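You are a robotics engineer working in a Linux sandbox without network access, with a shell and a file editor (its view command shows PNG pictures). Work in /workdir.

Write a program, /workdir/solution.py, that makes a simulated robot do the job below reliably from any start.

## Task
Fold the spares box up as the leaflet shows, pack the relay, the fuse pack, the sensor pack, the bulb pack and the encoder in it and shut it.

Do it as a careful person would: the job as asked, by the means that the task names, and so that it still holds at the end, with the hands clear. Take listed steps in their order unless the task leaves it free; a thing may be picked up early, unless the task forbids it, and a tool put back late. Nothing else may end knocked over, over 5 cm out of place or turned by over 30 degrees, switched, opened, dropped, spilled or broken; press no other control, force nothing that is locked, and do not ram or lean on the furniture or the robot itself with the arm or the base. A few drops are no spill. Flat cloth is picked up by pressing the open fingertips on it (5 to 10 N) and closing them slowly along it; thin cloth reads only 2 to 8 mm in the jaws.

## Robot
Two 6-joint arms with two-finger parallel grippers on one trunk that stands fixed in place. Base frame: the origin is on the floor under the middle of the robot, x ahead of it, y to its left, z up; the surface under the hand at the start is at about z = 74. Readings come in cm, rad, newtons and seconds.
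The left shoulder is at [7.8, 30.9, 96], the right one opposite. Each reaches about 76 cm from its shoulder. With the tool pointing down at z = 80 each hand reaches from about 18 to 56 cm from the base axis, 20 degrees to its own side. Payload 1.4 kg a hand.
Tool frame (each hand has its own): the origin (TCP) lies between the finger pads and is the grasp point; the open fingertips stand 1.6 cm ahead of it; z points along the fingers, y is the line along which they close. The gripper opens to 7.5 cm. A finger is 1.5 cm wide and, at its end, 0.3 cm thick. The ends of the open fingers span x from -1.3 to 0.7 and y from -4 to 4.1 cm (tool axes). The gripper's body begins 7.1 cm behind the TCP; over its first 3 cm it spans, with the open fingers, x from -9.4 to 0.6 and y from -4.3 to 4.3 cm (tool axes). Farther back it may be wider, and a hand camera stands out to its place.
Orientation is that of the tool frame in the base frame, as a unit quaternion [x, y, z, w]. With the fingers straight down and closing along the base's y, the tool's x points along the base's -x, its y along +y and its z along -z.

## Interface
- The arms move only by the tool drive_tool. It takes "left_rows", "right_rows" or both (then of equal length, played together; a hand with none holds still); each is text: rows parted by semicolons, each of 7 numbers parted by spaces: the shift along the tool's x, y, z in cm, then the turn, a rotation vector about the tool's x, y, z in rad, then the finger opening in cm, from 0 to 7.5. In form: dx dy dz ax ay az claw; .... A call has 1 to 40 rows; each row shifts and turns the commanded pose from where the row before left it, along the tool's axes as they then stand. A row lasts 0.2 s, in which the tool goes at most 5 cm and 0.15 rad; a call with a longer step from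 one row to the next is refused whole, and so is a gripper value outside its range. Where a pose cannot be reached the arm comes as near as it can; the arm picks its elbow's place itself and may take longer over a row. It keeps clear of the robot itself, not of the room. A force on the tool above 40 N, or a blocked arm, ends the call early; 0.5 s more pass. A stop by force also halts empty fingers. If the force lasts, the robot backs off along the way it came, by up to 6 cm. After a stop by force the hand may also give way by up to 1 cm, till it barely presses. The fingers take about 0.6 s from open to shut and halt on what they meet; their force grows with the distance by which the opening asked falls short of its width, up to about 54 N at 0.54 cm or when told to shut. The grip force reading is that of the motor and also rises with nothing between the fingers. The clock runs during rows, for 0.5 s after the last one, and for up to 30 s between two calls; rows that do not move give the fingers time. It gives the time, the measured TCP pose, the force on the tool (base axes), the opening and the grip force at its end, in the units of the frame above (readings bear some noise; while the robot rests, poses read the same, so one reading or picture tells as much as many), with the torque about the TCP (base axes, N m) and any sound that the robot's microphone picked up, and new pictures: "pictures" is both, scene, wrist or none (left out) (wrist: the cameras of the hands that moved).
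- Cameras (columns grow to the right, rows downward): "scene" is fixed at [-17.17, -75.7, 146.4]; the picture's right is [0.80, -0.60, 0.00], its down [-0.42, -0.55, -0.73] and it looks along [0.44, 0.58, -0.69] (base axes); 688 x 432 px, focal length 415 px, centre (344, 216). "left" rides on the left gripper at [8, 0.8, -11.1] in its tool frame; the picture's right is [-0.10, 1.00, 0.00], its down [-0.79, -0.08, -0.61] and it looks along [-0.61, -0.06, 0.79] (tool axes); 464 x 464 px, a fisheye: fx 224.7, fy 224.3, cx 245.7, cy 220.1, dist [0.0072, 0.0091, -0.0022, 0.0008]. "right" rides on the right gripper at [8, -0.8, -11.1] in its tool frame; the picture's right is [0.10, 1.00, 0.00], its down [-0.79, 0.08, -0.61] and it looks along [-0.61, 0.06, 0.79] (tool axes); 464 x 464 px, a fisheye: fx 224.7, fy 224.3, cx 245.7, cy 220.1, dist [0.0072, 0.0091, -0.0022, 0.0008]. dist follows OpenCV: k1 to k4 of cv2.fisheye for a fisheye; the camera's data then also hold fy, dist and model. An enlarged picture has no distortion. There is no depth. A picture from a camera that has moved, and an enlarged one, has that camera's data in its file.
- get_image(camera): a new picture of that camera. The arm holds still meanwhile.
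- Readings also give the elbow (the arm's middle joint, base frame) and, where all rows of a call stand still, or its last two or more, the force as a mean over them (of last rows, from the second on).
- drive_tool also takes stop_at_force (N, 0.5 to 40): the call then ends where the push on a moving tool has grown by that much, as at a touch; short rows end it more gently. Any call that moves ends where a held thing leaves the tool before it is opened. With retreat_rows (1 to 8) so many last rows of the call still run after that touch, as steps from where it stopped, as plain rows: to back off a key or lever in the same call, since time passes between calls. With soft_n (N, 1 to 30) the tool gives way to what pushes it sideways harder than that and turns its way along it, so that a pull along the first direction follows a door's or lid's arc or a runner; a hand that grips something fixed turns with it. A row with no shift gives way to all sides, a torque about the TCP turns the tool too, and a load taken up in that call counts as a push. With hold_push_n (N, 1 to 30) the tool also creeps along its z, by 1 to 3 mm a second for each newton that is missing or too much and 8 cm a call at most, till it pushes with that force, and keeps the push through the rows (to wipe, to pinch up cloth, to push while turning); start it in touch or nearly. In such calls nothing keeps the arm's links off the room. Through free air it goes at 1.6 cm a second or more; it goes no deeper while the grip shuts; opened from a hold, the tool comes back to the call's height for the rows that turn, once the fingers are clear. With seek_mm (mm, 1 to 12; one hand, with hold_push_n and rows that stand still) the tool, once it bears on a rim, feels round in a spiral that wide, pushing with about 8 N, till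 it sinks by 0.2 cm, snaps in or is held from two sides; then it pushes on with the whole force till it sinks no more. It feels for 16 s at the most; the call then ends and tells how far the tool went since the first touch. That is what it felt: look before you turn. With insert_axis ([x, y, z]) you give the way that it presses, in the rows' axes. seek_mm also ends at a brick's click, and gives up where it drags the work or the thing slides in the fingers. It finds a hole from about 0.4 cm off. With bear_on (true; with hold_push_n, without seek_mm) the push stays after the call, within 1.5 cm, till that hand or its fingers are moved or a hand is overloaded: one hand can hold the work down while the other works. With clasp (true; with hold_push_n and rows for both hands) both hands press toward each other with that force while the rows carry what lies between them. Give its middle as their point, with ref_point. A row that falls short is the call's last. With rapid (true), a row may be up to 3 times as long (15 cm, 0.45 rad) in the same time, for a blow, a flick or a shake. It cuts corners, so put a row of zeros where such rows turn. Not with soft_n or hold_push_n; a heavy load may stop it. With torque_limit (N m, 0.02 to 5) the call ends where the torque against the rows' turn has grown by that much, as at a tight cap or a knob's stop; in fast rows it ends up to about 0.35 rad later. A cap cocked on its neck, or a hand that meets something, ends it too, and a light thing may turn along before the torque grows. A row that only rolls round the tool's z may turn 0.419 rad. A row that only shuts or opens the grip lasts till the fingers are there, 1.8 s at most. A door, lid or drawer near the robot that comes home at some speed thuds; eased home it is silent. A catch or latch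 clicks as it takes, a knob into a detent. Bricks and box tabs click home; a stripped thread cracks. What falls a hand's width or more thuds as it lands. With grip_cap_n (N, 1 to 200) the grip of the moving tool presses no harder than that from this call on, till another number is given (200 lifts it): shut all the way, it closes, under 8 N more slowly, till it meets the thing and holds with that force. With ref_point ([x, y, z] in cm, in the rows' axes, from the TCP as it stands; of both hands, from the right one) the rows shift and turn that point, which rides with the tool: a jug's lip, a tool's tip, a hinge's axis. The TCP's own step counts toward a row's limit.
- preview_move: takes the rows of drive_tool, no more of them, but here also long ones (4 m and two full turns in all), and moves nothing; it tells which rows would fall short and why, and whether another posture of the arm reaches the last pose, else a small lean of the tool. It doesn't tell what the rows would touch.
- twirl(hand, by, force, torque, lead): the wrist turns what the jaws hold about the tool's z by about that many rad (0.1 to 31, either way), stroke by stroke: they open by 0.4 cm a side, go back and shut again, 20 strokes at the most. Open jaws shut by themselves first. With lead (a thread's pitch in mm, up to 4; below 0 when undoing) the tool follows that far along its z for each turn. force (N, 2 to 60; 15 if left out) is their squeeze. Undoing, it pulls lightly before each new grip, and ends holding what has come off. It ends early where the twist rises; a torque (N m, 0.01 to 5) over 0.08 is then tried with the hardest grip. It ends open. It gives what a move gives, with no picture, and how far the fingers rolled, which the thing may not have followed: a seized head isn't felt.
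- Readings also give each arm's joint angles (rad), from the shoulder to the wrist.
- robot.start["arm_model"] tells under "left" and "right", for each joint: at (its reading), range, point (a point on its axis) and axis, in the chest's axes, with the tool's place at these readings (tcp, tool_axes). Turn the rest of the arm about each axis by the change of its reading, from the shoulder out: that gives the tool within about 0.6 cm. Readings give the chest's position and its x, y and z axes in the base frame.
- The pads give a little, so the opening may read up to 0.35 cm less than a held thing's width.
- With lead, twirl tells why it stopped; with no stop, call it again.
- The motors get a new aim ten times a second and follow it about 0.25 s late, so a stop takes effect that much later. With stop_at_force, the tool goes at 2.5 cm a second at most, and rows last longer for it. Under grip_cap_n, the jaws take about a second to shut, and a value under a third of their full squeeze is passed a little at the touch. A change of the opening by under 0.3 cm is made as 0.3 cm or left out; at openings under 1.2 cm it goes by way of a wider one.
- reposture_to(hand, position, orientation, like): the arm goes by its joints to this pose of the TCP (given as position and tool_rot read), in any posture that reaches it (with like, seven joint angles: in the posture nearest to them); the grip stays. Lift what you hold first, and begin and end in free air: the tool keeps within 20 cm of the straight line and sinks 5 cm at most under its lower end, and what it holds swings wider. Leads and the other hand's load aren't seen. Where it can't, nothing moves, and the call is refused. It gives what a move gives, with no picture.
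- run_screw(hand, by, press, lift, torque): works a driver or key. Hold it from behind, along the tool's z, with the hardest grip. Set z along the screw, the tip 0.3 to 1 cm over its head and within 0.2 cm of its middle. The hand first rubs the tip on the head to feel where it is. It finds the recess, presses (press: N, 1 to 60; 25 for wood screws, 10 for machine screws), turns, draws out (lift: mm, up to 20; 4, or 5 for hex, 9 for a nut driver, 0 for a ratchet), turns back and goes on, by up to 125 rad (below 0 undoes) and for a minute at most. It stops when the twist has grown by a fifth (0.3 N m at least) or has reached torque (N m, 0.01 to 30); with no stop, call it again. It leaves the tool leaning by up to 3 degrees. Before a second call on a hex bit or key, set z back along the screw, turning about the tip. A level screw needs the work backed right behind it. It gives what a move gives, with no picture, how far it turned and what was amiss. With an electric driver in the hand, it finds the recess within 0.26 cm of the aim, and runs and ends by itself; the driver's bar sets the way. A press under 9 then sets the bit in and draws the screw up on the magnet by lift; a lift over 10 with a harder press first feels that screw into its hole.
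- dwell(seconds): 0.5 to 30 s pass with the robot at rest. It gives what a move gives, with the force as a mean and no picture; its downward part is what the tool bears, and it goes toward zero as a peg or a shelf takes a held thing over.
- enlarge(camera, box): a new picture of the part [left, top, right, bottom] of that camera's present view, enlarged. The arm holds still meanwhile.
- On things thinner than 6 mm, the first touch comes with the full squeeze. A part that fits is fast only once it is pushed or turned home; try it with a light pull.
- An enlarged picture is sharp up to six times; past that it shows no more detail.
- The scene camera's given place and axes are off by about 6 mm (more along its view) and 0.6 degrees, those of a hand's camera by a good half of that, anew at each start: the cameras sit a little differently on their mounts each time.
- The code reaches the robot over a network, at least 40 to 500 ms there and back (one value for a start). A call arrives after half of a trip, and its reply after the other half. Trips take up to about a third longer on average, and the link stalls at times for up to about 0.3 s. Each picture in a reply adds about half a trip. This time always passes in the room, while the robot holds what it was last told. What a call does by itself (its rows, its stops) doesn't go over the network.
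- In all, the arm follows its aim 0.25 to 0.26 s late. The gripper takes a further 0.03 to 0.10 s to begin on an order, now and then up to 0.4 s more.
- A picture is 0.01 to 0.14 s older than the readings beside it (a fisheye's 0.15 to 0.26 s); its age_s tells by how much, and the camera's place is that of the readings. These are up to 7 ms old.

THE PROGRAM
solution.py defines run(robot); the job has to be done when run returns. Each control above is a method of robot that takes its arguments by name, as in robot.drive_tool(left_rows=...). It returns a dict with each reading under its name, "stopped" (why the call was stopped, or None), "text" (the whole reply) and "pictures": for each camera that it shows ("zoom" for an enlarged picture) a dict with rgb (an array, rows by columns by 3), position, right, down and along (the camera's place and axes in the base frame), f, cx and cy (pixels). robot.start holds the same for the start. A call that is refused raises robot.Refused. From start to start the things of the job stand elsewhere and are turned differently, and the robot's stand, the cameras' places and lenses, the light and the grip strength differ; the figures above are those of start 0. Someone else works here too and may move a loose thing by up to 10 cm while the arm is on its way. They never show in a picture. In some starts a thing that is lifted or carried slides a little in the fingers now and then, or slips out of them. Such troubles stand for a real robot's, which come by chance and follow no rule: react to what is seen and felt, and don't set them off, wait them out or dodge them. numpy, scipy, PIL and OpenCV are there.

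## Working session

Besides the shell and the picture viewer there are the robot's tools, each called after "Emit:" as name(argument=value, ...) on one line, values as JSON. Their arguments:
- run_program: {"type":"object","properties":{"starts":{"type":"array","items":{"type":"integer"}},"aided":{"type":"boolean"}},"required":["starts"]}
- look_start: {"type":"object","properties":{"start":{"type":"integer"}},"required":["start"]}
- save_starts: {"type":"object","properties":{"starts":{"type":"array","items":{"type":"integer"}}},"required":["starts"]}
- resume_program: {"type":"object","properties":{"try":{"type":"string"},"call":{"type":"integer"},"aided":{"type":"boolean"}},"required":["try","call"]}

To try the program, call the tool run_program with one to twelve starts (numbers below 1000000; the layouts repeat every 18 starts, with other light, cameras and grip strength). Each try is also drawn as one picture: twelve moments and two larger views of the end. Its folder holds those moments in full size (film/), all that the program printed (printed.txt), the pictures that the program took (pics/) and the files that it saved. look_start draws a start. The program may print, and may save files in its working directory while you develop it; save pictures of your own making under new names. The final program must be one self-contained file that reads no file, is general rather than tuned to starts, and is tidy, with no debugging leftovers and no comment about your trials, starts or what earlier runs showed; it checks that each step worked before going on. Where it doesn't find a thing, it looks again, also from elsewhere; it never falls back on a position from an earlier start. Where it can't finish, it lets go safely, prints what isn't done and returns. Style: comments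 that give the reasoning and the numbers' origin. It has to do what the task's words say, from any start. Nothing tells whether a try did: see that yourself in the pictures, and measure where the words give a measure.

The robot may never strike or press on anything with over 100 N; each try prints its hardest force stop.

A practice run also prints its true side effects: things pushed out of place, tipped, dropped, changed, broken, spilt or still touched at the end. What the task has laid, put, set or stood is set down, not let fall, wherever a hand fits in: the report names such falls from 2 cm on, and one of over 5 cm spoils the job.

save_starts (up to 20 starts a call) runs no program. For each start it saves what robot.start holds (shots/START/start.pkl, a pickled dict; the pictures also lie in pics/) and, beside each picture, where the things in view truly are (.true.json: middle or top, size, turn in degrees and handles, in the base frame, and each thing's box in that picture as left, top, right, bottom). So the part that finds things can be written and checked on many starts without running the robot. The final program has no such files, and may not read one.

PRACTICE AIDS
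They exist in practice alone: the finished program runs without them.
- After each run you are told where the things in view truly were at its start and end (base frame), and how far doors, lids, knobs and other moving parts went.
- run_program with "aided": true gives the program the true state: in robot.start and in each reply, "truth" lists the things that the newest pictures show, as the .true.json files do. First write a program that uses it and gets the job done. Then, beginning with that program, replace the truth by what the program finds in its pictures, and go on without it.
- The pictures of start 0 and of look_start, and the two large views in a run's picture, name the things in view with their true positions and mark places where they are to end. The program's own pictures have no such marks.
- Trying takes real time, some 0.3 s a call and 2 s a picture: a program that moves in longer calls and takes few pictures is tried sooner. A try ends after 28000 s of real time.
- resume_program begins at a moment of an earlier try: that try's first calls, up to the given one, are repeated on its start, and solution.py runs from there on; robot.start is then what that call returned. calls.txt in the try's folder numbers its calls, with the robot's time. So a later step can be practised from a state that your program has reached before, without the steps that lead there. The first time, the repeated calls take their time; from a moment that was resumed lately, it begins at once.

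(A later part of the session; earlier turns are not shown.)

```bash
cd /workdir; for r in runs/05[347]_*; do if grep -q "===== shutting" $r/log.txt; then echo "$(basename $r) $(awk '/===== shutting/,0' $r/log.txt | grep -E "FAILED|^\('Shut|ALL DONE" | cut -c1-110 | tr '\n' '|')"; fi; done; awk '/===== shutting/,0' runs/057_start63/log.txt | sed -E 's/(Rbe|Lbe|Rfe|Lfe|top|inner|front)=[^ ]* ?//g; s/cpu.*//' | cut -c1-210
```

```text
053_start0 ('Shut', -2.5, -42, 'right', -1, 15) ('Press', (2.5, -7.82, 4.85), 'left', 30, -16, -45) cost 4.8|ALL DONE|
053_start10 ('Shut', 2.5, -42, 'right', -1, 15) ('Press', (0, -7.82, 4.85), 'left', 15, -32, -45) cost 4.3|   FAILED the lid's flap does not go in|('Shut', 0, -34, 'right', -1, 0) ('Press', (2.5, -7.82, 4.85), 'left', 30, -32, -45) cost 5.5|ALL DONE|
053_start11 ('Shut', 2.5, -42, 'right', -1, 15) ('Press', (0, -7.82, 4.85), 'left', 15, -32, -45) cost 4.6|ALL DONE|
053_start13 ('Shut', 2.5, -42, 'right', -1, 15) ('Press', (0, -7.82, 4.85), 'left', 15, -32, -45) cost 4.6|ALL DONE|
053_start14 ('Shut', 2.5, -42, 'right', -1, 15) ('Press', (0, -7.82, 4.85), 'left', 30, -16, -45) cost 5.2|ALL DONE|
053_start15 ('Shut', -2.5, -42, 'right', -1, 30) ('Press', (2.5, -7.82, 4.85), 'left', 30, 0, -90) cost 5.2|   FAILED the right hand was stopped at the back|('Shut', 2.5, -34, 'right', -1, 30) ('Press', (-2.5, -7.82, 4.85), 'left', 15, -16, -45) cost 5.5|   FAILED the lid does not stay shut|('Shut', 0, -42, 'right', -1, 15) ('Press', (-2.5, -7.82, 4.85), 'left', 30, -16, -45) cost 6.0|   FAILED the lid does not go down|('Shut', 2.5, -26, 'right', -1, 15) ('Press', (0, -7.82, 4.85), 'left', 15, -32, -45) cost 7.0|ALL DONE|
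053_start2 ('Shut', 2.5, -42, 'right', -1, 30) ('Press', (-2.5, -7.82, 4.85), 'left', 15, -16, -45) cost 4.7|ALL DONE|
053_start23 ('Shut', 2.5, -42, 'right', -1, 15) ('Press', (0, -7.82, 4.85), 'left', 15, -32, -45) cost 4.7|   FAILED the lid does not stay shut|('Shut', 2.5, -34, 'right', -1, 0) None cost 2.5|ALL DONE|
053_start7 ('Shut', -2.5, -42, 'right', -1, 30) ('Press', (0, -7.82, 4.85), 'left', 30, -32, -45) cost 5.3|   FAILED the lid does not stay shut|('Shut', 2.5, -42, 'right', -1, 0) None cost 1.8|   FAILED the lid does not go down|('Shut', 0, -34, 'right', -1, 15) None cost 2.7|   FAILED the lid does not go down|('Shut', 0, -42, 'right', -1, 0) None cost 3.9|ALL DONE|
053_start8 ('Shut', 2.5, -42, 'right', -1, 0) ('Press', (-2.5, -7.82, 4.85), 'left', 30, -16, -45) cost 4.4|ALL DONE|
053_start9 ('Shut', 2.5, -42, 'right', -1, 15) ('Press', (0, -7.82, 4.85), 'left', 15, -32, -45) cost 4.7|   FAILED the lid's flap does not go in|('Shut', 0, -42, 'right', -1, 30) ('Press', (-2.5, -7.82, 4.85), 'left', 30, -16, -45) cost 5.6|ALL DONE|
054_start19 ('Shut', -2.5, -42, 'right', -1, 30) ('Press', (2.5, -7.82, 4.85), 'left', 30, -16, -90) cost 5.8|ALL DONE|
054_start21 ('Shut', 0, -42, 'right', -1, 15) ('Press', (-2.5, -7.82, 4.85), 'left', 15, -32, -45) cost 4.4|ALL DONE|
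054_start22 ('Shut', 2.5, -42, 'right', -1, 15) ('Press', (0, -7.82, 4.85), 'left', 15, -32, -45) cost 4.9|ALL DONE|
054_start25 ('Shut', 0, -42, 'right', -1, 15) ('Press', (-2.5, -7.82, 4.85), 'left', 15, -32, -45) cost 4.8|ALL DONE|
054_start28 ('Shut', 0, -42, 'right', -1, 15) ('Press', (-2.5, -7.82, 4.85), 'left', 15, -32, -45) cost 4.5|ALL DONE|
054_start30 ('Shut', 2.5, -42, 'right', -1, 15) ('Press', (0, -7.82, 4.85), 'left', 15, -32, -45) cost 4.5|ALL DONE|
054_start34 ('Shut', -2.5, -42, 'right', -1, 30) ('Press', (2.5, -7.82, 4.85), 'left', 30, -32, -45) cost 5.1|ALL DONE|
054_start35 ('Shut', 0, -42, 'right', -1, 30) ('Press', (-2.5, -7.82, 4.85), 'left', 15, -32, 0) cost 5.0|ALL DONE|
054_start41 ('Shut', 2.5, -42, 'right', -1, 15) ('Press', (0, -7.82, 4.85), 'left', 15, -32, -45) cost 4.6|   FAILED the lid's wings do not go in|('Shut', 0, -42, 'right', -1, 30) ('Press', (2.5, -7.82, 4.85), 'left', 30, -32, -45) cost 6.0|   FAILED the lid's wings do not go in|('Shut', -2.5, -34, 'right', -1, 30) ('Press', (0, -7.82, 4.85), 'left', 30, -32, -45) cost 6.7|ALL DONE|
054_start45 ('Shut', 2.5, -42, 'right', -1, 30) ('Press', (0, -7.82, 4.85), 'left', 30, -16, -45) cost 5.3|ALL DONE|
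057_start20 ('Shut', 2.5, -42, 'right', -1, 15) ('Press', (-2.5, -7.82, 4.85), 'left', 30, -16, -45) cost 4.6|ALL DONE|
057_start26 ('Shut', 0, -42, 'right', -1, 15) ('Press', (-2.5, -7.82, 4.85), 'left', 15, -32, -45) cost 4.5|ALL DONE|
057_start29 ('Shut', 0, -42, 'right', -1, 30) ('Press', (-2.5, -7.82, 4.85), 'left', 15, -32, -45) cost 4.8|ALL DONE|
057_start36 ('Shut', -2.5, -42, 'right', -1, 30) ('Press', (2.5, -7.82, 4.85), 'left', 30, -32, -45) cost 5.5|ALL DONE|
057_start42 ('Shut', 2.5, -42, 'right', -1, 15) ('Press', (0, -7.82, 4.85), 'left', 15, -32, -45) cost 4.6|ALL DONE|
057_start51 ('Shut', -2.5, -42, 'right', -1, 30) ('Press', (2.5, -7.82, 4.85), 'left', 30, -16, -90) cost 5.4|ALL DONE|
057_start59 ('Shut', 2.5, -42, 'right', -1, 15) ('Press', (0, -7.82, 4.85), 'left', 15, -32, -45) cost 4.7|ALL DONE|
057_start63 ('Shut', 2.5, -42, 'right', -1, 15) ('Press', (0, -7.82, 4.85), 'left', 15, -32, -45) cost 4.7|ALL DONE|
===== shutting the lid
('Shut', 2.5, -42, 'right', -1, 15) ('Press', (0, -7.82, 4.85), 'left', 15, -32, -45) cost 4.7
  look[758 1725s] l ok d [-0.18 -0.11 -0.  ] 0.2 at [40.  -7.3] -167 true (40.5, -6.8, 74.1, -166.0, 0) back=18/19? flap=76/74 Rside=89/89 Rwing=89/88 Lside=91/89 Lwing=91/90? 
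     holder at [ 0.44 -7.97  4.4 ]
  look[763 1732s] r ok d [ 0.25 -0.35  0.03] 0.2 at [39.6 -7. ] -167 true (40.5, -6.8, 74.1, -166.0, 0) back=18/19? flap=74/74 Rside=89/89 Rwing=88/88 Lside=91/89 Lwing=91/90? 
     up: in [-6.38 -0.12 21.89] out [-0.95  0.02 16.72] tilt -43.9 op 7.50 g0 F [ 8 -3  0]
   [770] taken
  T[770 1743s]  (40.5, -6.8, 74.1, -166.0, 0) flap=74 lid=10 Rwing=88 Rside=89 Lside=89 Lwing=90
    goal 20 at 20 lag -0.3 off [ 0.   -0.59  0.66] fw -0.4 op 7.5 g0
    goal 38 at 34 lag 0.5 off [ 0.04 -0.03  0.82] fw 0.2 op 7.5 g0
    goal 51 at 50 lag 0.3 off [ 0.44 -0.18  0.51] fw 0.5 op 7.5 g0
  look[777 1754s] r ok d [-0.02 -0.11 -0.11] -0.0 at [39.6 -6.9] -167 true (40.5, -6.8, 74.1, -166.0, 0) back=89/19? lid=50/49 flap=77/74 Rside=89/89 Rwing=88/88 Lside=91/89? Lwing=91/90 
    goal 60 at 58 lag 0.2 off [ 0.45 -0.46  0.55] fw 0.3 op 7.5 g0
    goal 68 at 66 lag 0.4 off [ 0.44 -0.39  0.58] fw 0.8 op 7.5 g0
    goal 69 at 68 lag 0.3 off [ 0.31 -0.28  0.45] fw 1.1 op 7.5 g0
    goal 69 at 68 lag 0.3 off [ 0.25 -0.16  0.38] fw 1.5 op 7.5 g0
  look[782 1760s] r ok d [-0.15 -0.09  0.07] -0.6 at [39.8 -6.8] -168 true (40.4, -6.7, 74.1, -167.0, 0) back=89/19? lid=69/67 flap=77/74 Rside=90/89 Rwing=88/88 Lside=91/89? Lwing=91/90 
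  look[786 1766s] r ok d [ 0.04  0.19 -0.06] -0.2 at [39.8 -7. ] -168 true (40.4, -6.7, 74.1, -167.0, 0) back=91/19? lid=68/68 flap=77/74 Rside=92/89 Rwing=88/88 Lside=91/89? Lwing=91/90 
     tilted: in [-17.47   0.05   6.69] out [-10.38   0.04   9.13] tilt 19.0 op 7.50 g0 F [-1 -2  2]
   [789] taken
  T[789 1769s]  (40.4, -6.7, 74.1, -167.0, 0) flap=74 lid=69 Rwing=88 Rside=89 Lwing=90
     pushed 4.0: in [-14.98   0.09   6.86] out [-10.01   0.11   8.62] tilt 19.5 op 5.27 g1 F [5 6 0]
   [791] taken
  T[791 1771s]  (40.4, -6.7, 74.1, -167.0, 0) flap=97 lid=75 Rwing=88 Rside=89 Lwing=90
     lowered: in [-14.98   0.08   4.81] out [-11.17   0.08   5.83] tilt 14.9 op 3.94 g3 F [3 5 4]
   [793] taken
  T[793 1774s]  (40.4, -6.7, 74.1, -167.0, 0) flap=104 lid=86 Rwing=88 Rside=89 Lwing=90
     pressed 2: in [-17.61  -0.16   6.08] out [-10.21  -0.22   5.11] tilt -7.3 op 7.47 g0 F [3 3 0]
   [796] taken
  T[796 1778s]  (39.9, -5.0, 74.1, -168.0, 0) lid=92 flap=88 Rwing=88 Rside=89 
     pressed 2: in [-17.7   -0.19   5.77] out [-10.3   -0.25   4.74] tilt -7.8 op 7.47 g0 F [3 2 5]
   [798] taken
  T[798 1779s]  (39.9, -5.0, 74.1, -168.0, 0) lid=93 flap=87 Rwing=88 Rside=90 
     pressed 7: in [-17.85  -0.31   5.71] out [-10.45  -0.36   4.66] tilt -8.0 op 7.47 g0 F [ 4  2 10]
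   [800] taken
  T[800 1781s]  (39.9, -5.0, 74.1, -168.0, 0) lid=92 flap=88 Rwing=88 Rside=90 
     pressed 12: in [-17.98  -0.31   5.72] out [-10.59  -0.36   4.62] tilt -8.4 op 7.47 g0 F [ 4  1 12]
   [802] taken
  T[802 1783s]  (39.9, -5.0, 74.1, -168.0, 0) lid=92 flap=88 Rwing=88 Rside=90 
  look[806 1800s] r ok d [ 0.27 -2.    0.12] -0.7 at [39.1 -5.1] -169 true (39.9, -5.0, 74.1, -168.0, 0) back=83/87 lid=96/92 flap=77/88 Rside=93/90 Rwing=88/88 Lside=92/89? Lwing=90/89? 
CK 806 s8 1800s
   
ALL DONE
END 1807s
```

```bash
cd /workdir; wc -l src/*.py; cat src/j_job.py
```

```text
   113 src/a_geom.py
   120 src/b_arm.py
   111 src/c_box.py
   241 src/d_see.py
   133 src/e_room.py
   248 src/f_hands.py
    83 src/g_survey.py
   317 src/h_ways.py
   210 src/i_plan.py
   777 src/j_job.py
    14 src/k_main.py
  2367 total


# ---------------------------------------------------------------------------------------------------- the job
# A crease that has been bent to some angle springs back to 55 % of what that angle exceeds 14 degrees by, or to 64 %
# if it was held there this long (s). So a wall has to go to about 150 degrees to stand upright by itself.
SETTING = 10
EARS = ["left back ear", "right back ear", "left front ear", "right front ear"]


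class Job:
    def __init__(self, robot):
        self.hands = Hands(robot)
        self.planner = Planner(self.hands)
        self.packed = {}                   # the items in the box, by name, with their poses in its frame
        self.tried = (None,)               # the key of the way that was chosen last

    @property
    def box(self):
        return self.hands.box

    def until(self, done, step, review, tries=6):
        """Repeats a step till it is done. When it fails, the hands draw back, `review` looks how things stand, and the
        way that failed counts as dearer from then on."""
        while not done():
            try:
                step()
            except Failed as failure:
                tries -= 1
                if not tries:
                    raise
                print("Trying again, since %s." % failure)
                self.planner.spurned.append(self.tried)
                self.hands.withdraw()
                review()

    # ------------------------------------------------------------------------------------------------ looking
    def look(self, h, ranges={}, slack=1.5, rival=None, sure=True):
        """Corrects the box's place, and the angles of the named creases within their ranges, from the hand's picture;
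        or takes the angles of `rival`, if they fit better. Returns the view if the box's edges agree with the result
        and, if it has to be `sure`, with no other."""
        view = self.hands.picture(h)

        def fit(box, free, slack):
            box = search(view, box, slack, free)
            # Creases that were never touched are flat; the others, and the ears of a standing wall, may have given a little.
            touched = abs(box.angles) + np.isin(NAMES, EARS) * box.angles[PARENT] > 1
            fine, points, bad = refine(view, box, .1, np.where(np.isin(NAMES, ",".join(free).split(",")), 20, np.where(touched, 2, .01)))
            good = len(points[0]) if points else 0
            # Brown print on a leaflet passes for card by its colour, so the edges count too, each like 20 pixels.
            return view.agreement(box, True) + 20 * (good - 3 * bad), good - bad, fine, free

        for slack, least in ((slack, 25), (10, 50)):       # somebody may have moved the box by 10 cm
            fits = [fit(self.box, ranges, slack)] + ([fit(self.box.bent(rival), {}, slack)] if rival else [])
            _, support, box, free = max(fits, key=lambda result: result[0])
            if support > least:
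                if sure and not decided(view, box, free):
                    return None
                self.hands.box = box
                return view
        return None

    def inspect(self, ranges={}, rival=None, eye=(0, 2, 27)):
        """Looks at the box from a viewpoint near `eye`, and from others if that shows nothing for sure."""
        used, points = [], apply(self.box.base, [(x, y, 3) for x in (-11, 11) for y in (-11, 0, 14)])
        for names, ends in ranges.items():                 # the panels in question count most, wherever they may stand
            name = names.split(",")[-1]
            corners = np.insert(OUTLINE[NAMES.index(name)], 2, 0, 1)
            points = np.vstack([points] + [self.box.bent(dict.fromkeys(names.split(","), a)).point(name, corners) for a in ends])
        for sure in (True, True, False, False):
            h = self.hands.vantage(points, apply(self.box.base, eye), used)
            view = h and self.look(h, ranges, 3, rival, sure)
            if view:
                return self.notice(view)
            used += [self.hands.arm[h].camera(self.hands.joints(h))[:3, 3]] if h else []
            if not sure:
                ranges = {**{n: (40, 93) for n in SIDES if 40 < self.box[n] and self.box["front"] < 80}, **ranges}
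        raise Failed("the box can't be made out")

    def sight(self, views, item, reach=np.inf, least=1.3, anywhere=False):
        """Corrects the item's place if the views show it within `reach` of where it was. Only at first may it be among
        what the map takes for things that have to stay."""
        room, others = self.hands.room, [other.cloud() for other in self.hands.loose if other is not item]
        others += [apply(self.box.base, other.cloud()) for other in self.packed.values()]
        wanted = lambda p: (norm(p - item.T[:3, 3]) < reach and lookup(room.inland, p) > -1 and (anywhere or lookup(room.to_things, p) > 0)
                            and all(norm((p - cloud.mean(0))[:2]) > 2.5 for cloud in others))
        T = find_item(views, item.name, self.box, others, wanted, least)
        if T is not None:                  # of the headings that look alike, the one nearest to the old one is kept
            change = wrapped(2 * (heading(T) - heading(item.T))) / 2 * (item.name != "encoder")
            item.T = pose(turn(Z, heading(item.T) + change), T[:3, 3])
        return T is not None

    def notice(self, view):
        """Keeps track of loose items that happen to be in plain sight, since somebody may move them."""
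        for item in self.hands.loose:
            before = item.T
            if norm(before[:3, 3] - view.T[:3, 3]) < 45 and self.sight([view], item, 12, 1.45):
                hidden = np.isfinite(self.box.hit(view.T[:3, 3], unit(item.T[None, :3, 3] - view.T[:3, 3]))).any()
                if hidden or norm(item.T[:3, 3] - before[:3, 3]) < 2:
                    item.T = before

    def seek(self, item, anywhere=False):
        """Looks for an item from over its last place, and then all over the table. Returns the views."""
        hands, last, views = self.hands, item.T[:3, 3], []
        places = GRID[10::36, 10::36].reshape(-1, 3)
        places = places[lookup(hands.room.inland, places) > 3]
        for place in [last, last, *places[np.argsort(norm(places - last))]]:
            h = hands.vantage(place + 7 * np.array([X, -X, Y, -Y]), place + 26 * Z, [view.T[:3, 3] for view in views])
            views += [hands.picture(h)] if h else []
            if h and self.sight(views[-1:], item, least=1.3 if anywhere or item.name == "encoder" else 1.1, anywhere=anywhere):
                return views
        # One that has fallen may stand on its edge and fit its outline poorly; then it is where most pictures put it.
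        if not anywhere and self.sight(views, item, least=1.05):
            return views
        raise Failed("the %s is not in sight" % item.name)

    def take_stock(self):
        hands = self.hands
        views = survey(hands)
        for name in SIZES:
            item = Item(name, pose(p=apply(self.box.base, -20 * Y)))
            if not self.sight(views, item, anywhere=True):
                views += self.seek(item, anywhere=True)
            hands.loose.append(item)
        hands.room = Room(views, self.box, hands.loose)

    # ------------------------------------------------------------------------------------------------ getting there
    def plan(self, ways, holders=list):
        """A way for the step and one to hold the box for it. If there is no good one as things lie, the box is first
        drawn to a better place, and items that are in the way are carried off."""
        hands, planner = self.hands, self.planner
        for draws in range(4):
            choices = ways(), holders()
            # The balls that wrap the hand are a little generous, so once the box has been moved a tight way will do.
            here = first_of(planner.choose(*choices, self.box.base[None], litter=hands.litter(), spare=spare) for spare in (.3, -.1)[:1 + draws])
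            # A way with upright hands, well inside their reach, costs about 3, and so does such a holder.
            safe = here and planner.footing(self.box.base) > planner.FOOTING
            if draws == 3 or safe and here.cost < 4.5 + 3 * bool(here.holder):
                break
            # The box won't get to a new place exactly, so that has to leave more room; more still if it has missed one.
            stuck = np.vstack([NOTHING] + [item.cloud() for item in hands.loose if item.stuck])
            bases, effort, grip = planner.places(stuck)
            there = first_of(planner.choose(*choices, bases, effort, stuck, lambda place: not place or grip(place), spare)
                             for spare in ((.7,) if here else (1.2, .7, .3, 0)[not draws:]))
            if not there or safe and here.cost < there.cost + 1:
                break
            goal, drawer = bases[there.place], grip(there.place) if there.place else None
            print("  plan: here %s there %.1f" % (here and round(here.cost, 1), there.cost), there.way.key)  # dbg
            self.clear([(w, goal) for w in (there.way, there.holder, drawer) if w] + [(drawer, self.box.base)] * bool(drawer),
                       planner.sweep(goal) if drawer else NOTHING)
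            if drawer:
                self.draw(drawer, goal)
        if not here:
            raise Failed("the hands can't get to the box")
        self.tried = here.way.key
        print(here.way.key, here.holder and here.holder.key, "cost %.1f" % here.cost)  # dbg
        return here.way, here.holder

    def hover(self, way, base, claw=None, alone=False):
        """Takes the hand to the first pose of its way. Tells whether that was far."""
        hands, h = self.hands, way.hand
        goal, claw = hands.arm[h].solve(base @ way.poses[0]), way.openings[0] if claw is None else claw
        far = norm(goal - hands.joints(h))
        if far > .05 or abs(claw - hands.claw[h]) > .1:
            hands.travel(h, goal, claw, alone, **{} if hands.carrier else {"grip_cap_n": 200})
        return far > .45

    def approach(self, way, second=None):
        """Brings the hand over its work, and the other hand over the `second` way's, and makes sure by a look that
        the box is still where these ways fit."""
        hands, ways = self.hands, [way, second] if second else [way]
        for again in (False, True):
            if not second:
                hands.park(OTHER[way.hand])
            far = [self.hover(w, self.box.base, alone=w is second) for w in ways]
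            if again or not any(far):
                return
            before, view = self.box.base, self.look(way.hand) or second and self.look(second.hand)
            self.notice(view) if view else self.inspect()
            if any(np.isinf(self.planner.costs([w], self.box.base[None], 0)) or self.planner.gap(w, self.box.base, hands.litter()) < -.8
                   for w in ways):
                raise Failed("the box or an item has been moved")
            if view and norm(self.box.base[:3, 3] - before[:3, 3]) < 1.5:
                return

    def bear(self, h, T, point, force, aside=np.zeros(3)):
        """Sets the hand down on the card before it pushes: the aim for a push lies well to one side of the spot.
        Returns the force that it bears with."""
        # The force is reckoned from the motors, so friction and a fast ramp can take it to the robot's limit of 40 N.
        for share in (1, .8, .65):
            push = np.outer([0, 0, .3, 1], aside) - np.outer([2, 2, .6 * force, force], share * Z)
            if not self.hands.follow(h, [T] * 4, push=(push, point), step=1.2):
                return share * force
        raise Failed("the %s hand can't bear on the card" % h)

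    def grasp(self, way):
        """Comes down astride a wall and shuts on it."""
        self.hands.settle(way.hand, self.box.base @ way.poses[1])
        self.hands.follow(way.hand, self.box.base @ blend(way.poses[1], way.poses[2], [.3, .6, 1, 1]), [3.5, 2, 0, 0], still=2)
        if not .1 < self.hands.opening(way.hand) < (1.5 if way.name == "front" else .7):
            raise Failed("the %s is not between the fingers" % way.name)

    def let_go(self, way):
        hands, base = self.hands, self.box.base
        if isinstance(way, Hold):
            hands.follow(way.hand, base @ way.poses[[2, 2, 2]], [0, 0, 1.5], step=2.5)
        # On its way up, the arm stays a centimetre or two under its aim.
        hands.follow(way.hand, base @ [way.poses[1], raised(way.poses[0], 1)], way.openings[1::-1], step=3)

    def draw(self, way, goal):
        """Draws the box to `goal` by one of its walls, held 0.4 cm high so that the hand can't press it on the table."""
        hands, h, self.tried = self.hands, way.hand, way.key
        print("draw", way.key, goal[:2, 3], "%.0f" % heading(goal))  # dbg
        before = self.box.base
        self.approach(way)
        base = self.box.base
        if norm(base[:3, 3] - before[:3, 3]) > 2 or cdist(hands.litter()[:, :2], self.planner.sweep(goal)[len(FACE):, :2]).min(initial=9) < .3:
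            raise Failed("the box or an item has been moved")
        self.grasp(way)
        if not hands.follow(h, raised(blend(base, goal, np.linspace(0, 1, 7)) @ way.poses[2], .4), step=1.5):
            hands.settle(h, goal @ way.poses[2])
        hands.box = Box(hands.pose(h) @ inv(way.poses[2]), self.box.angles).flat()
        self.let_go(way)
        self.look(h, slack=3) or self.inspect()

    def both(self, ways, holders):
        """Plans a step for two hands, brings them to their places, and holds the box down with one of them."""
        hands = self.hands
        way, holder = self.plan(ways, holders)
        if holder is None:
            self.approach(way)
            return way, holder
        self.approach(holder, way)
        if isinstance(holder, Hold):
            self.grasp(holder)
            holder.force = self.bear(holder.hand, self.box.base @ holder.poses[2], TIP, holder.force)
        else:
            # On the narrow top of the front wall, a push toward the lid keeps the fingers from sliding off outward.
            high = holder.stands[0, 2] > 1
            hands.settle(holder.hand, self.box.base @ raised(holder.poses[1], 1), within=.15 if high else .4)
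            self.bear(holder.hand, self.box.base @ raised(holder.poses[1], -.2), holder.point, holder.force, 2.5 * high * self.box.base[:3, 1])
            print("     holder at", apply(inv(self.box.base) @ hands.pose(holder.hand), holder.point))  # dbg
        self.look(way.hand)
        return way, holder

    def shove(self, way, first, last, stride, most, tries=4):
        """Pushes along the way's path against a crease. The arm yields by about 1 cm for every 2 N, so it goes by
< truncated lines 260-536 >
... self.hover(way, before @ turned)
        if not self.sight([hands.picture(h)], item, 13, 1.1):
            self.seek(item)
            hands.park(OTHER[h])
        source = item.T @ turned
        print("   seen off by", (inv(before) @ item.T)[:2, 3], "%.0f" % heading(inv(before) @ item.T), hands.robot.item(item))  # dbg
        if np.isinf(self.planner.costs([way], source[None], -3)) or self.planner.gap(way, source, hands.litter(item), self.box) < -.5:
            raise Failed("the %s has been moved" % item.name)
        if norm(hands.pose(h)[:3, 3] - (source @ way.poses[0])[:3, 3]) > 2.5:
            self.hover(way, source)
        hands.settle(h, source @ way.poses[1])
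        hands.follow(h, source @ way.poses[2], push=(-Z, TIP), step=1.5)
        if apply(hands.pose(h), TIP)[2] > apply(source @ way.poses[2], TIP)[2] + 1:
            raise Failed("a finger has landed on the %s" % item.name)
        hands.play(h, hands.aim[h], 0, still=1, grip_cap_n=20)
        print("   width %.2f" % hands.opening(h), "tip", apply(inv(source) @ hands.pose(h), TIP))  # dbg
        hands.loose.remove(item)
        hands.carrier = h
        try:
            held = lambda: hands.opening(h) > 1.2
            if held():
                hands.follow(h, source @ way.poses[[1, 0]], step=2.5)
            if held():
                self.hover(way, goal, 0)
            if held() and boxed:
                slot = inv(self.box.base) @ goal
                self.look(h)
                goal = self.box.base @ slot
            if held():
                hands.settle(h, goal @ way.poses[1], within=.3)
                hands.follow(h, raised(goal @ way.poses[2], -.1), push=(-2 * Z, TIP), step=1.5)
            if not held():
                raise Failed("the %s is not in the fingers" % item.name)
            if apply(hands.pose(h), TIP)[2] > apply(goal @ way.poses[2], TIP)[2] + 1.5:
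                raise Failed("the %s has met something on its way down" % item.name)
            hands.play(h, hands.aim[h], hands.opening(h) + 1.1, still=2)
            hands.carrier = None
        finally:
            under = hands.pose(h) @ inv(way.poses[2])
            item.T = pose(turn(Z, heading(under)), [*under[:2, 3], TABLE])
            hands.loose.append(item)
        hands.follow(h, goal @ way.poses[[1, 0]], step=2.5)
        hands.play(h, hands.aim[h], OPEN, grip_cap_n=200)
        # In the box, a wall or another item may hide it; there it can only lie where the fingers have let it go.
        if not self.sight([hands.picture(h)], item, 4, 1.1) and not boxed:
            self.seek(item)
        print("   put off by", (inv(goal) @ item.T)[:2, 3], hands.robot.item(item))  # dbg

    def rake(self, item):
        hands = self.hands
        cloud = np.vstack([self.box.cloud(), hands.litter(item)])
        # It goes 9 cm, best toward x = 42, the middle of the hands' reach, and to where there is room round it.
        shifts = 9 * turn(Z, np.arange(0, 360, 20.0))[:, 0]
        path = apply(item.T, shifts * np.array([.5, 1])[:, None, None])
        room = np.minimum(hands.room.gap(path), cKDTree(cloud).query(path)[0]) - item.size[0] / 2
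        worth = np.minimum(room[1], 5) - abs(path[1, :, 0] - 42)
        ways = [way for k in np.argsort(-worth) if room[:, k].min() > 1
                for way in self.planner.ranked(combinations(Rake, hands.arm, item, shifts[k], **Rake.CHOICES), item.T, 2)[:40]]
        # The balls that wrap the hand are a little generous, so a tight way is better than none.
        way = next((way for least in (.6, 0, -.6) for way in ways if self.planner.gap(way, item.T, hands.litter(item), self.box) > least), None)
        if way is None:
            raise Failed("the %s is out of reach" % item.name)
        h, self.tried, before = way.hand, way.key, item.T
        print("rake", item.name, way.key, item.T[:2, 3])  # dbg
        hands.park(OTHER[h])
        self.hover(way, item.T)
        self.sight([hands.picture(h)], item, 13, 1.1)
        if norm(item.T[:3, 3] - before[:3, 3]) > 3:
            raise Failed("the %s has been moved" % item.name)
        before = item.T
        print("   ", hands.robot.item(item))  # dbg
        hands.settle(h, before @ raised(way.poses[1], 1.2))
        self.bear(h, before @ way.poses[1], way.point, way.force)
        hands.follow(h, before @ blend(way.poses[1], way.poses[2], [.25, .5, .75, 1]), push=(-way.force * Z, way.point), step=1)
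        hands.follow(h, before @ way.poses[2:], step=2)
        item.T = before @ pose(p=way.shift)
        self.sight([hands.picture(h)], item, 13, 1.1) or self.seek(item)
        print("   ", hands.robot.item(item))  # dbg
        if norm(item.T[:3, 3] - before[:3, 3]) < 2:
            raise Failed("the %s does not come along" % item.name)

    def clear(self, uses, ground):
        """Carries items off that lie on this ground, or in the way of the hands in these uses (way, place of the box)."""
        balls = [self.hands.arm[way.hand].balls(self.hands.arm[way.hand].solve(base @ way.poses), way.openings) for way, base in uses]
        centres = np.vstack([ground] + [c.reshape(-1, 3) for c, _ in balls])
        radii = np.concatenate([np.ones(len(ground))] + [np.tile(r, len(c)) for c, r in balls])
        zone = centres[centres[:, 2] - radii < TABLE + 4]
        movable, moving = [item for item in self.hands.loose if not item.stuck], []
        todo = lambda: [item for item in movable if (cdist(item.cloud(), centres) - radii).min() < 1]

        def once():
            for item in todo():
                found = self.planner.transfer(item, *self.planner.spots(item, zone))
                if found:
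                    moving.append(item)
                    return self.carry(item, *found)
            moving.append(todo()[0])
            moving[-1].stuck = True
            self.rake(moving[-1])
            moving[-1].stuck = False

        self.until(lambda: not todo() or len(moving) > 8, once, lambda: self.seek(moving[-1]) if moving else None, 3)

    def slots(self, item):
        """The free ones of six places in the box, as poses in its frame. Items lie lengthwise from its front to its
        back, clear of where the lid's flap (y below -6.2) and its wings come down."""
        places = [(x, y, CARD / 2) for x in (-5, 0, 5) for y in (item.size[0] / 2 - 5.7, 6.9 - item.size[0] / 2)]
        poses = pose(turn(Z, [[90], [-90]]), places).reshape(-1, 4, 4)
        taken = np.vstack([other.cloud() for other in self.packed.values()] + [apply(inv(self.box.base), self.hands.litter(item))])
        return poses[[cdist(apply(T, item.points)[:, :2], taken[:, :2]).min(initial=9) > .8 for T in poses]]

    def inside(self, item):
        return (abs(apply(inv(self.box.base), item.cloud())[:, :2] - (0, .7)) < (9.3, 7.7)).all()

    def stow(self, item):
        item.T = inv(self.box.base) @ item.T
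        self.hands.loose.remove(item)
        self.packed[item.name] = item

    def pack(self):
        hands, planner, moving, lost = self.hands, self.planner, [], []

        def review():
            self.inspect()
            try:
                self.seek(moving[-1])
            except Failed:                 # it may have fallen behind another item, so those go first
                lost.append(moving[-1])

        def once():
            moving.append(hands.loose[0])
            if len(moving) > 25:
                raise Failed("the %s does not get into the box" % moving[-1].name)
            for item in sorted(hands.loose, key=lambda item: (lost.count(item), -item.size[0])):
                found = planner.transfer(item, self.box.base @ self.slots(item), boxed=True)
                if found:
                    moving[-1] = item
                    self.carry(item, *found, boxed=True)
                    if not self.inside(item):
                        raise Failed("the %s does not lie in the box" % item.name)
                    return self.stow(item)
                if self.inside(item):          # it has slipped into the box, to where no grip fits
                    return self.stow(item)
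            # No grip suits both an item and the box: the item goes by way of a place where one does, or is raked to one.
            item = moving[-1]
            found = planner.by_way(item, self.box.base @ self.slots(item))
            self.carry(item, *found) if found else self.rake(item)

        self.until(lambda: not hands.loose, once, review, 10)

    # ------------------------------------------------------------------------------------------------ the lid
    def edge(self):
        """Where the middle of the lid's front edge is, in the box's frame."""
        return apply(inv(self.box.base), self.box.point("lid", PIVOT[NAMES.index("flap")]))

    def raise_lid(self):
        """Leaves the lid's edge high enough for a finger to get under it, with the hand clear of the table."""
        hands, review = self.hands, lambda: self.inspect({"back": (0, 45)}, eye=(14, 10, 26))

        def once():
            ways = lambda: combinations(Raise, self.box, name=["flap", "right wing", "left wing"], station=[-2, 0, 2], **Astride.CHOICES)
            self.swing(*self.both(ways, lambda: self.planner.grips(force=16.0, height=2.9, stations=(-4, -2))))
            hands.box = self.box.bent({"back": 22})
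            review()
            if self.edge()[2] < 4.8:
                raise Failed("the lid does not stay up")

        self.until(lambda: self.edge()[2] >= 4.8, once, review)

    def shutting(self):
        """The ways to shut the lid, and to hold the box for that by the top of its front wall."""
        ways = lambda: combinations(Shut, self.box, station=[-2.5, 0, 2.5], tilt=[-42, -34, -26], **Astride.CHOICES)
        return ways, lambda: self.pins([(x, -7.82, 4.85) for x in (-2.5, 0, 2.5)], 10) if ways()[0].shared else []

    def tuck(self, way):
        """Once it bears on the front wall, the flap won't slide. So the inner finger pushes it in while it hangs free,
        and the outer one then lowers the lid; if that sinks past its landing, the flap is behind the wall."""
        hands, h, base = self.hands, way.hand, self.box.base
        for opening in (4, 3.6, 3.2):
            openings = np.linspace(OPEN, opening, 3)
            hands.follow(h, base @ [way.tuck(way.NEAR, claw) for claw in openings], openings, step=1, still=2, grip_cap_n=12)
            self.tell(way, "pushed %.1f" % opening)  # dbg
            hands.follow(h, base @ way.tuck(way.LANDS + 6, opening), opening, (-3 * Z, way.finger(opening, 1)), step=1, still=2)
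            self.tell(way, "lowered")  # dbg
            if apply(inv(base) @ hands.pose(h), way.finger(hands.opening(h), 1))[2] < way.tips[np.searchsorted(way.angles, way.LANDS), 2] - .05:
                opening = max(hands.opening(h) + 1.2, 5.2)
                return hands.follow(h, base @ way.tuck(way.LANDS + 3, opening), opening, (-3 * Z, way.finger(opening, 1)), step=1)
            hands.follow(h, base @ [way.tuck(way.LANDS - 3, 5.5), way.tuck(way.NEAR - 3, OPEN)], [5.5, OPEN], step=1, still=2)
        raise Failed("the lid's flap does not go in")

    def press_home(self, way):
        """Presses the lid down, and forward, since the push on its flap has leant the back wall out."""
        hands, h, base = self.hands, way.hand, self.box.base
        for lid, down, forward in ((84, 2, 0), (90, 2, 0), (90, 7, 2), (90, 12, 3)):
            push = (-down * Z - forward * base[:3, 1], way.finger(OPEN, 1))
            hands.follow(h, base @ way.path[np.searchsorted(way.angles, lid)], OPEN, push, step=1, still=1)
            self.tell(way, "pressed %d" % down)  # dbg
        hands.wait(SETTING)
        hands.follow(h, base @ [raised(way.path[-1], up) for up in (0, 2, 8)], step=1.5, grip_cap_n=200)

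    def shut(self):
        hands, shut = self.hands, lambda: self.edge()[1] < -6 and self.edge()[2] < 5.9
        review, strays = lambda: self.inspect({"back": (10, 92), "lid": (0, 92)}, {"back": 90, "lid": 90}, (15, -6, 24)), []
        tucked = lambda: self.box["back,lid"] > 90 + Shut.LANDS + 3

        def once():
            while strays:
                self.straighten(strays.pop())
            way, holder = self.both(*self.shutting())
            h, (alone, near), ajar = way.hand, np.searchsorted(way.angles, [way.ALONE, way.NEAR]), tucked()
            if holder:
                self.get_under(way)
                self.push_up(way, 0, way.bent)
                strays[:] = SIDES + ["right wing", "left wing"]            # what can stop the lid on its way down
                if self.shove(way, way.bent, alone, 12, 4, tries=0) < way.ALONE - 5:
                    raise Failed("the lid's wings do not go in")
                hands.box = self.box.bent({"back": 90, "lid": way.ALONE, EARS[0]: 90, EARS[1]: 90})
                self.let_go(holder)
                hands.follow(holder.hand, self.box.base @ holder.poses[0] @ pose(p=-6 * Z), step=3)
                hands.travel(holder.hand, PARKED[holder.hand], alone=True)
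                self.look(h, {"lid": (35, 65)}, 2)
            else:
                hands.settle(h, self.box.base @ way.path[0])
            self.shove(way, alone if holder else 0, near, 6, 3, tries=1)
            if not ajar:
                hands.box = self.box.bent({"back": 90, "lid": way.NEAR})
            for _ in range(2):
                self.look(h, {"lid": (40, 90)}, 1)
                if self.box["back,lid"] < 90 + way.NEAR - 12:
                    raise Failed("the lid does not go down")
                hands.settle(h, self.box.base @ way.tuck(way.NEAR, OPEN), within=.2)
            self.tell(way, "tilted")  # dbg
            strays.clear()
            if not (ajar and tucked()):
                self.tuck(way)
            self.press_home(way)
            hands.box = self.box.bent({"back": 90, "lid": 90})
            review()
            if not shut():
                raise Failed("the lid does not stay shut")

        self.until(shut, once, review)

    def steps(self):
        """The leaflet's steps in their order, with the packing before the last."""
        return [("finding the blank and the items", self.take_stock),
                ("folding the sides up", lambda: self.fold(dict.fromkeys(SIDES, (80, 149)))),
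                ("turning the ears in", self.fold_ears),
                ("raising the front wall and locking it over the ears", self.close_front),
                # Under 85 degrees a wing catches on its side's top. The flap is left lower, to rub on the front wall and hold the lid.
                ("folding the lid's wings and flap up", lambda: self.fold({"right wing": (87, 155), "left wing": (87, 155), "flap": (72, 137)})),
                ("raising the lid", self.raise_lid),
                # With the box already where the lid can be shut, it need not be drawn about full.
                ("packing the items", lambda: (self.plan(*self.shutting()), self.pack())),
                ("shutting the lid", self.shut)]
```

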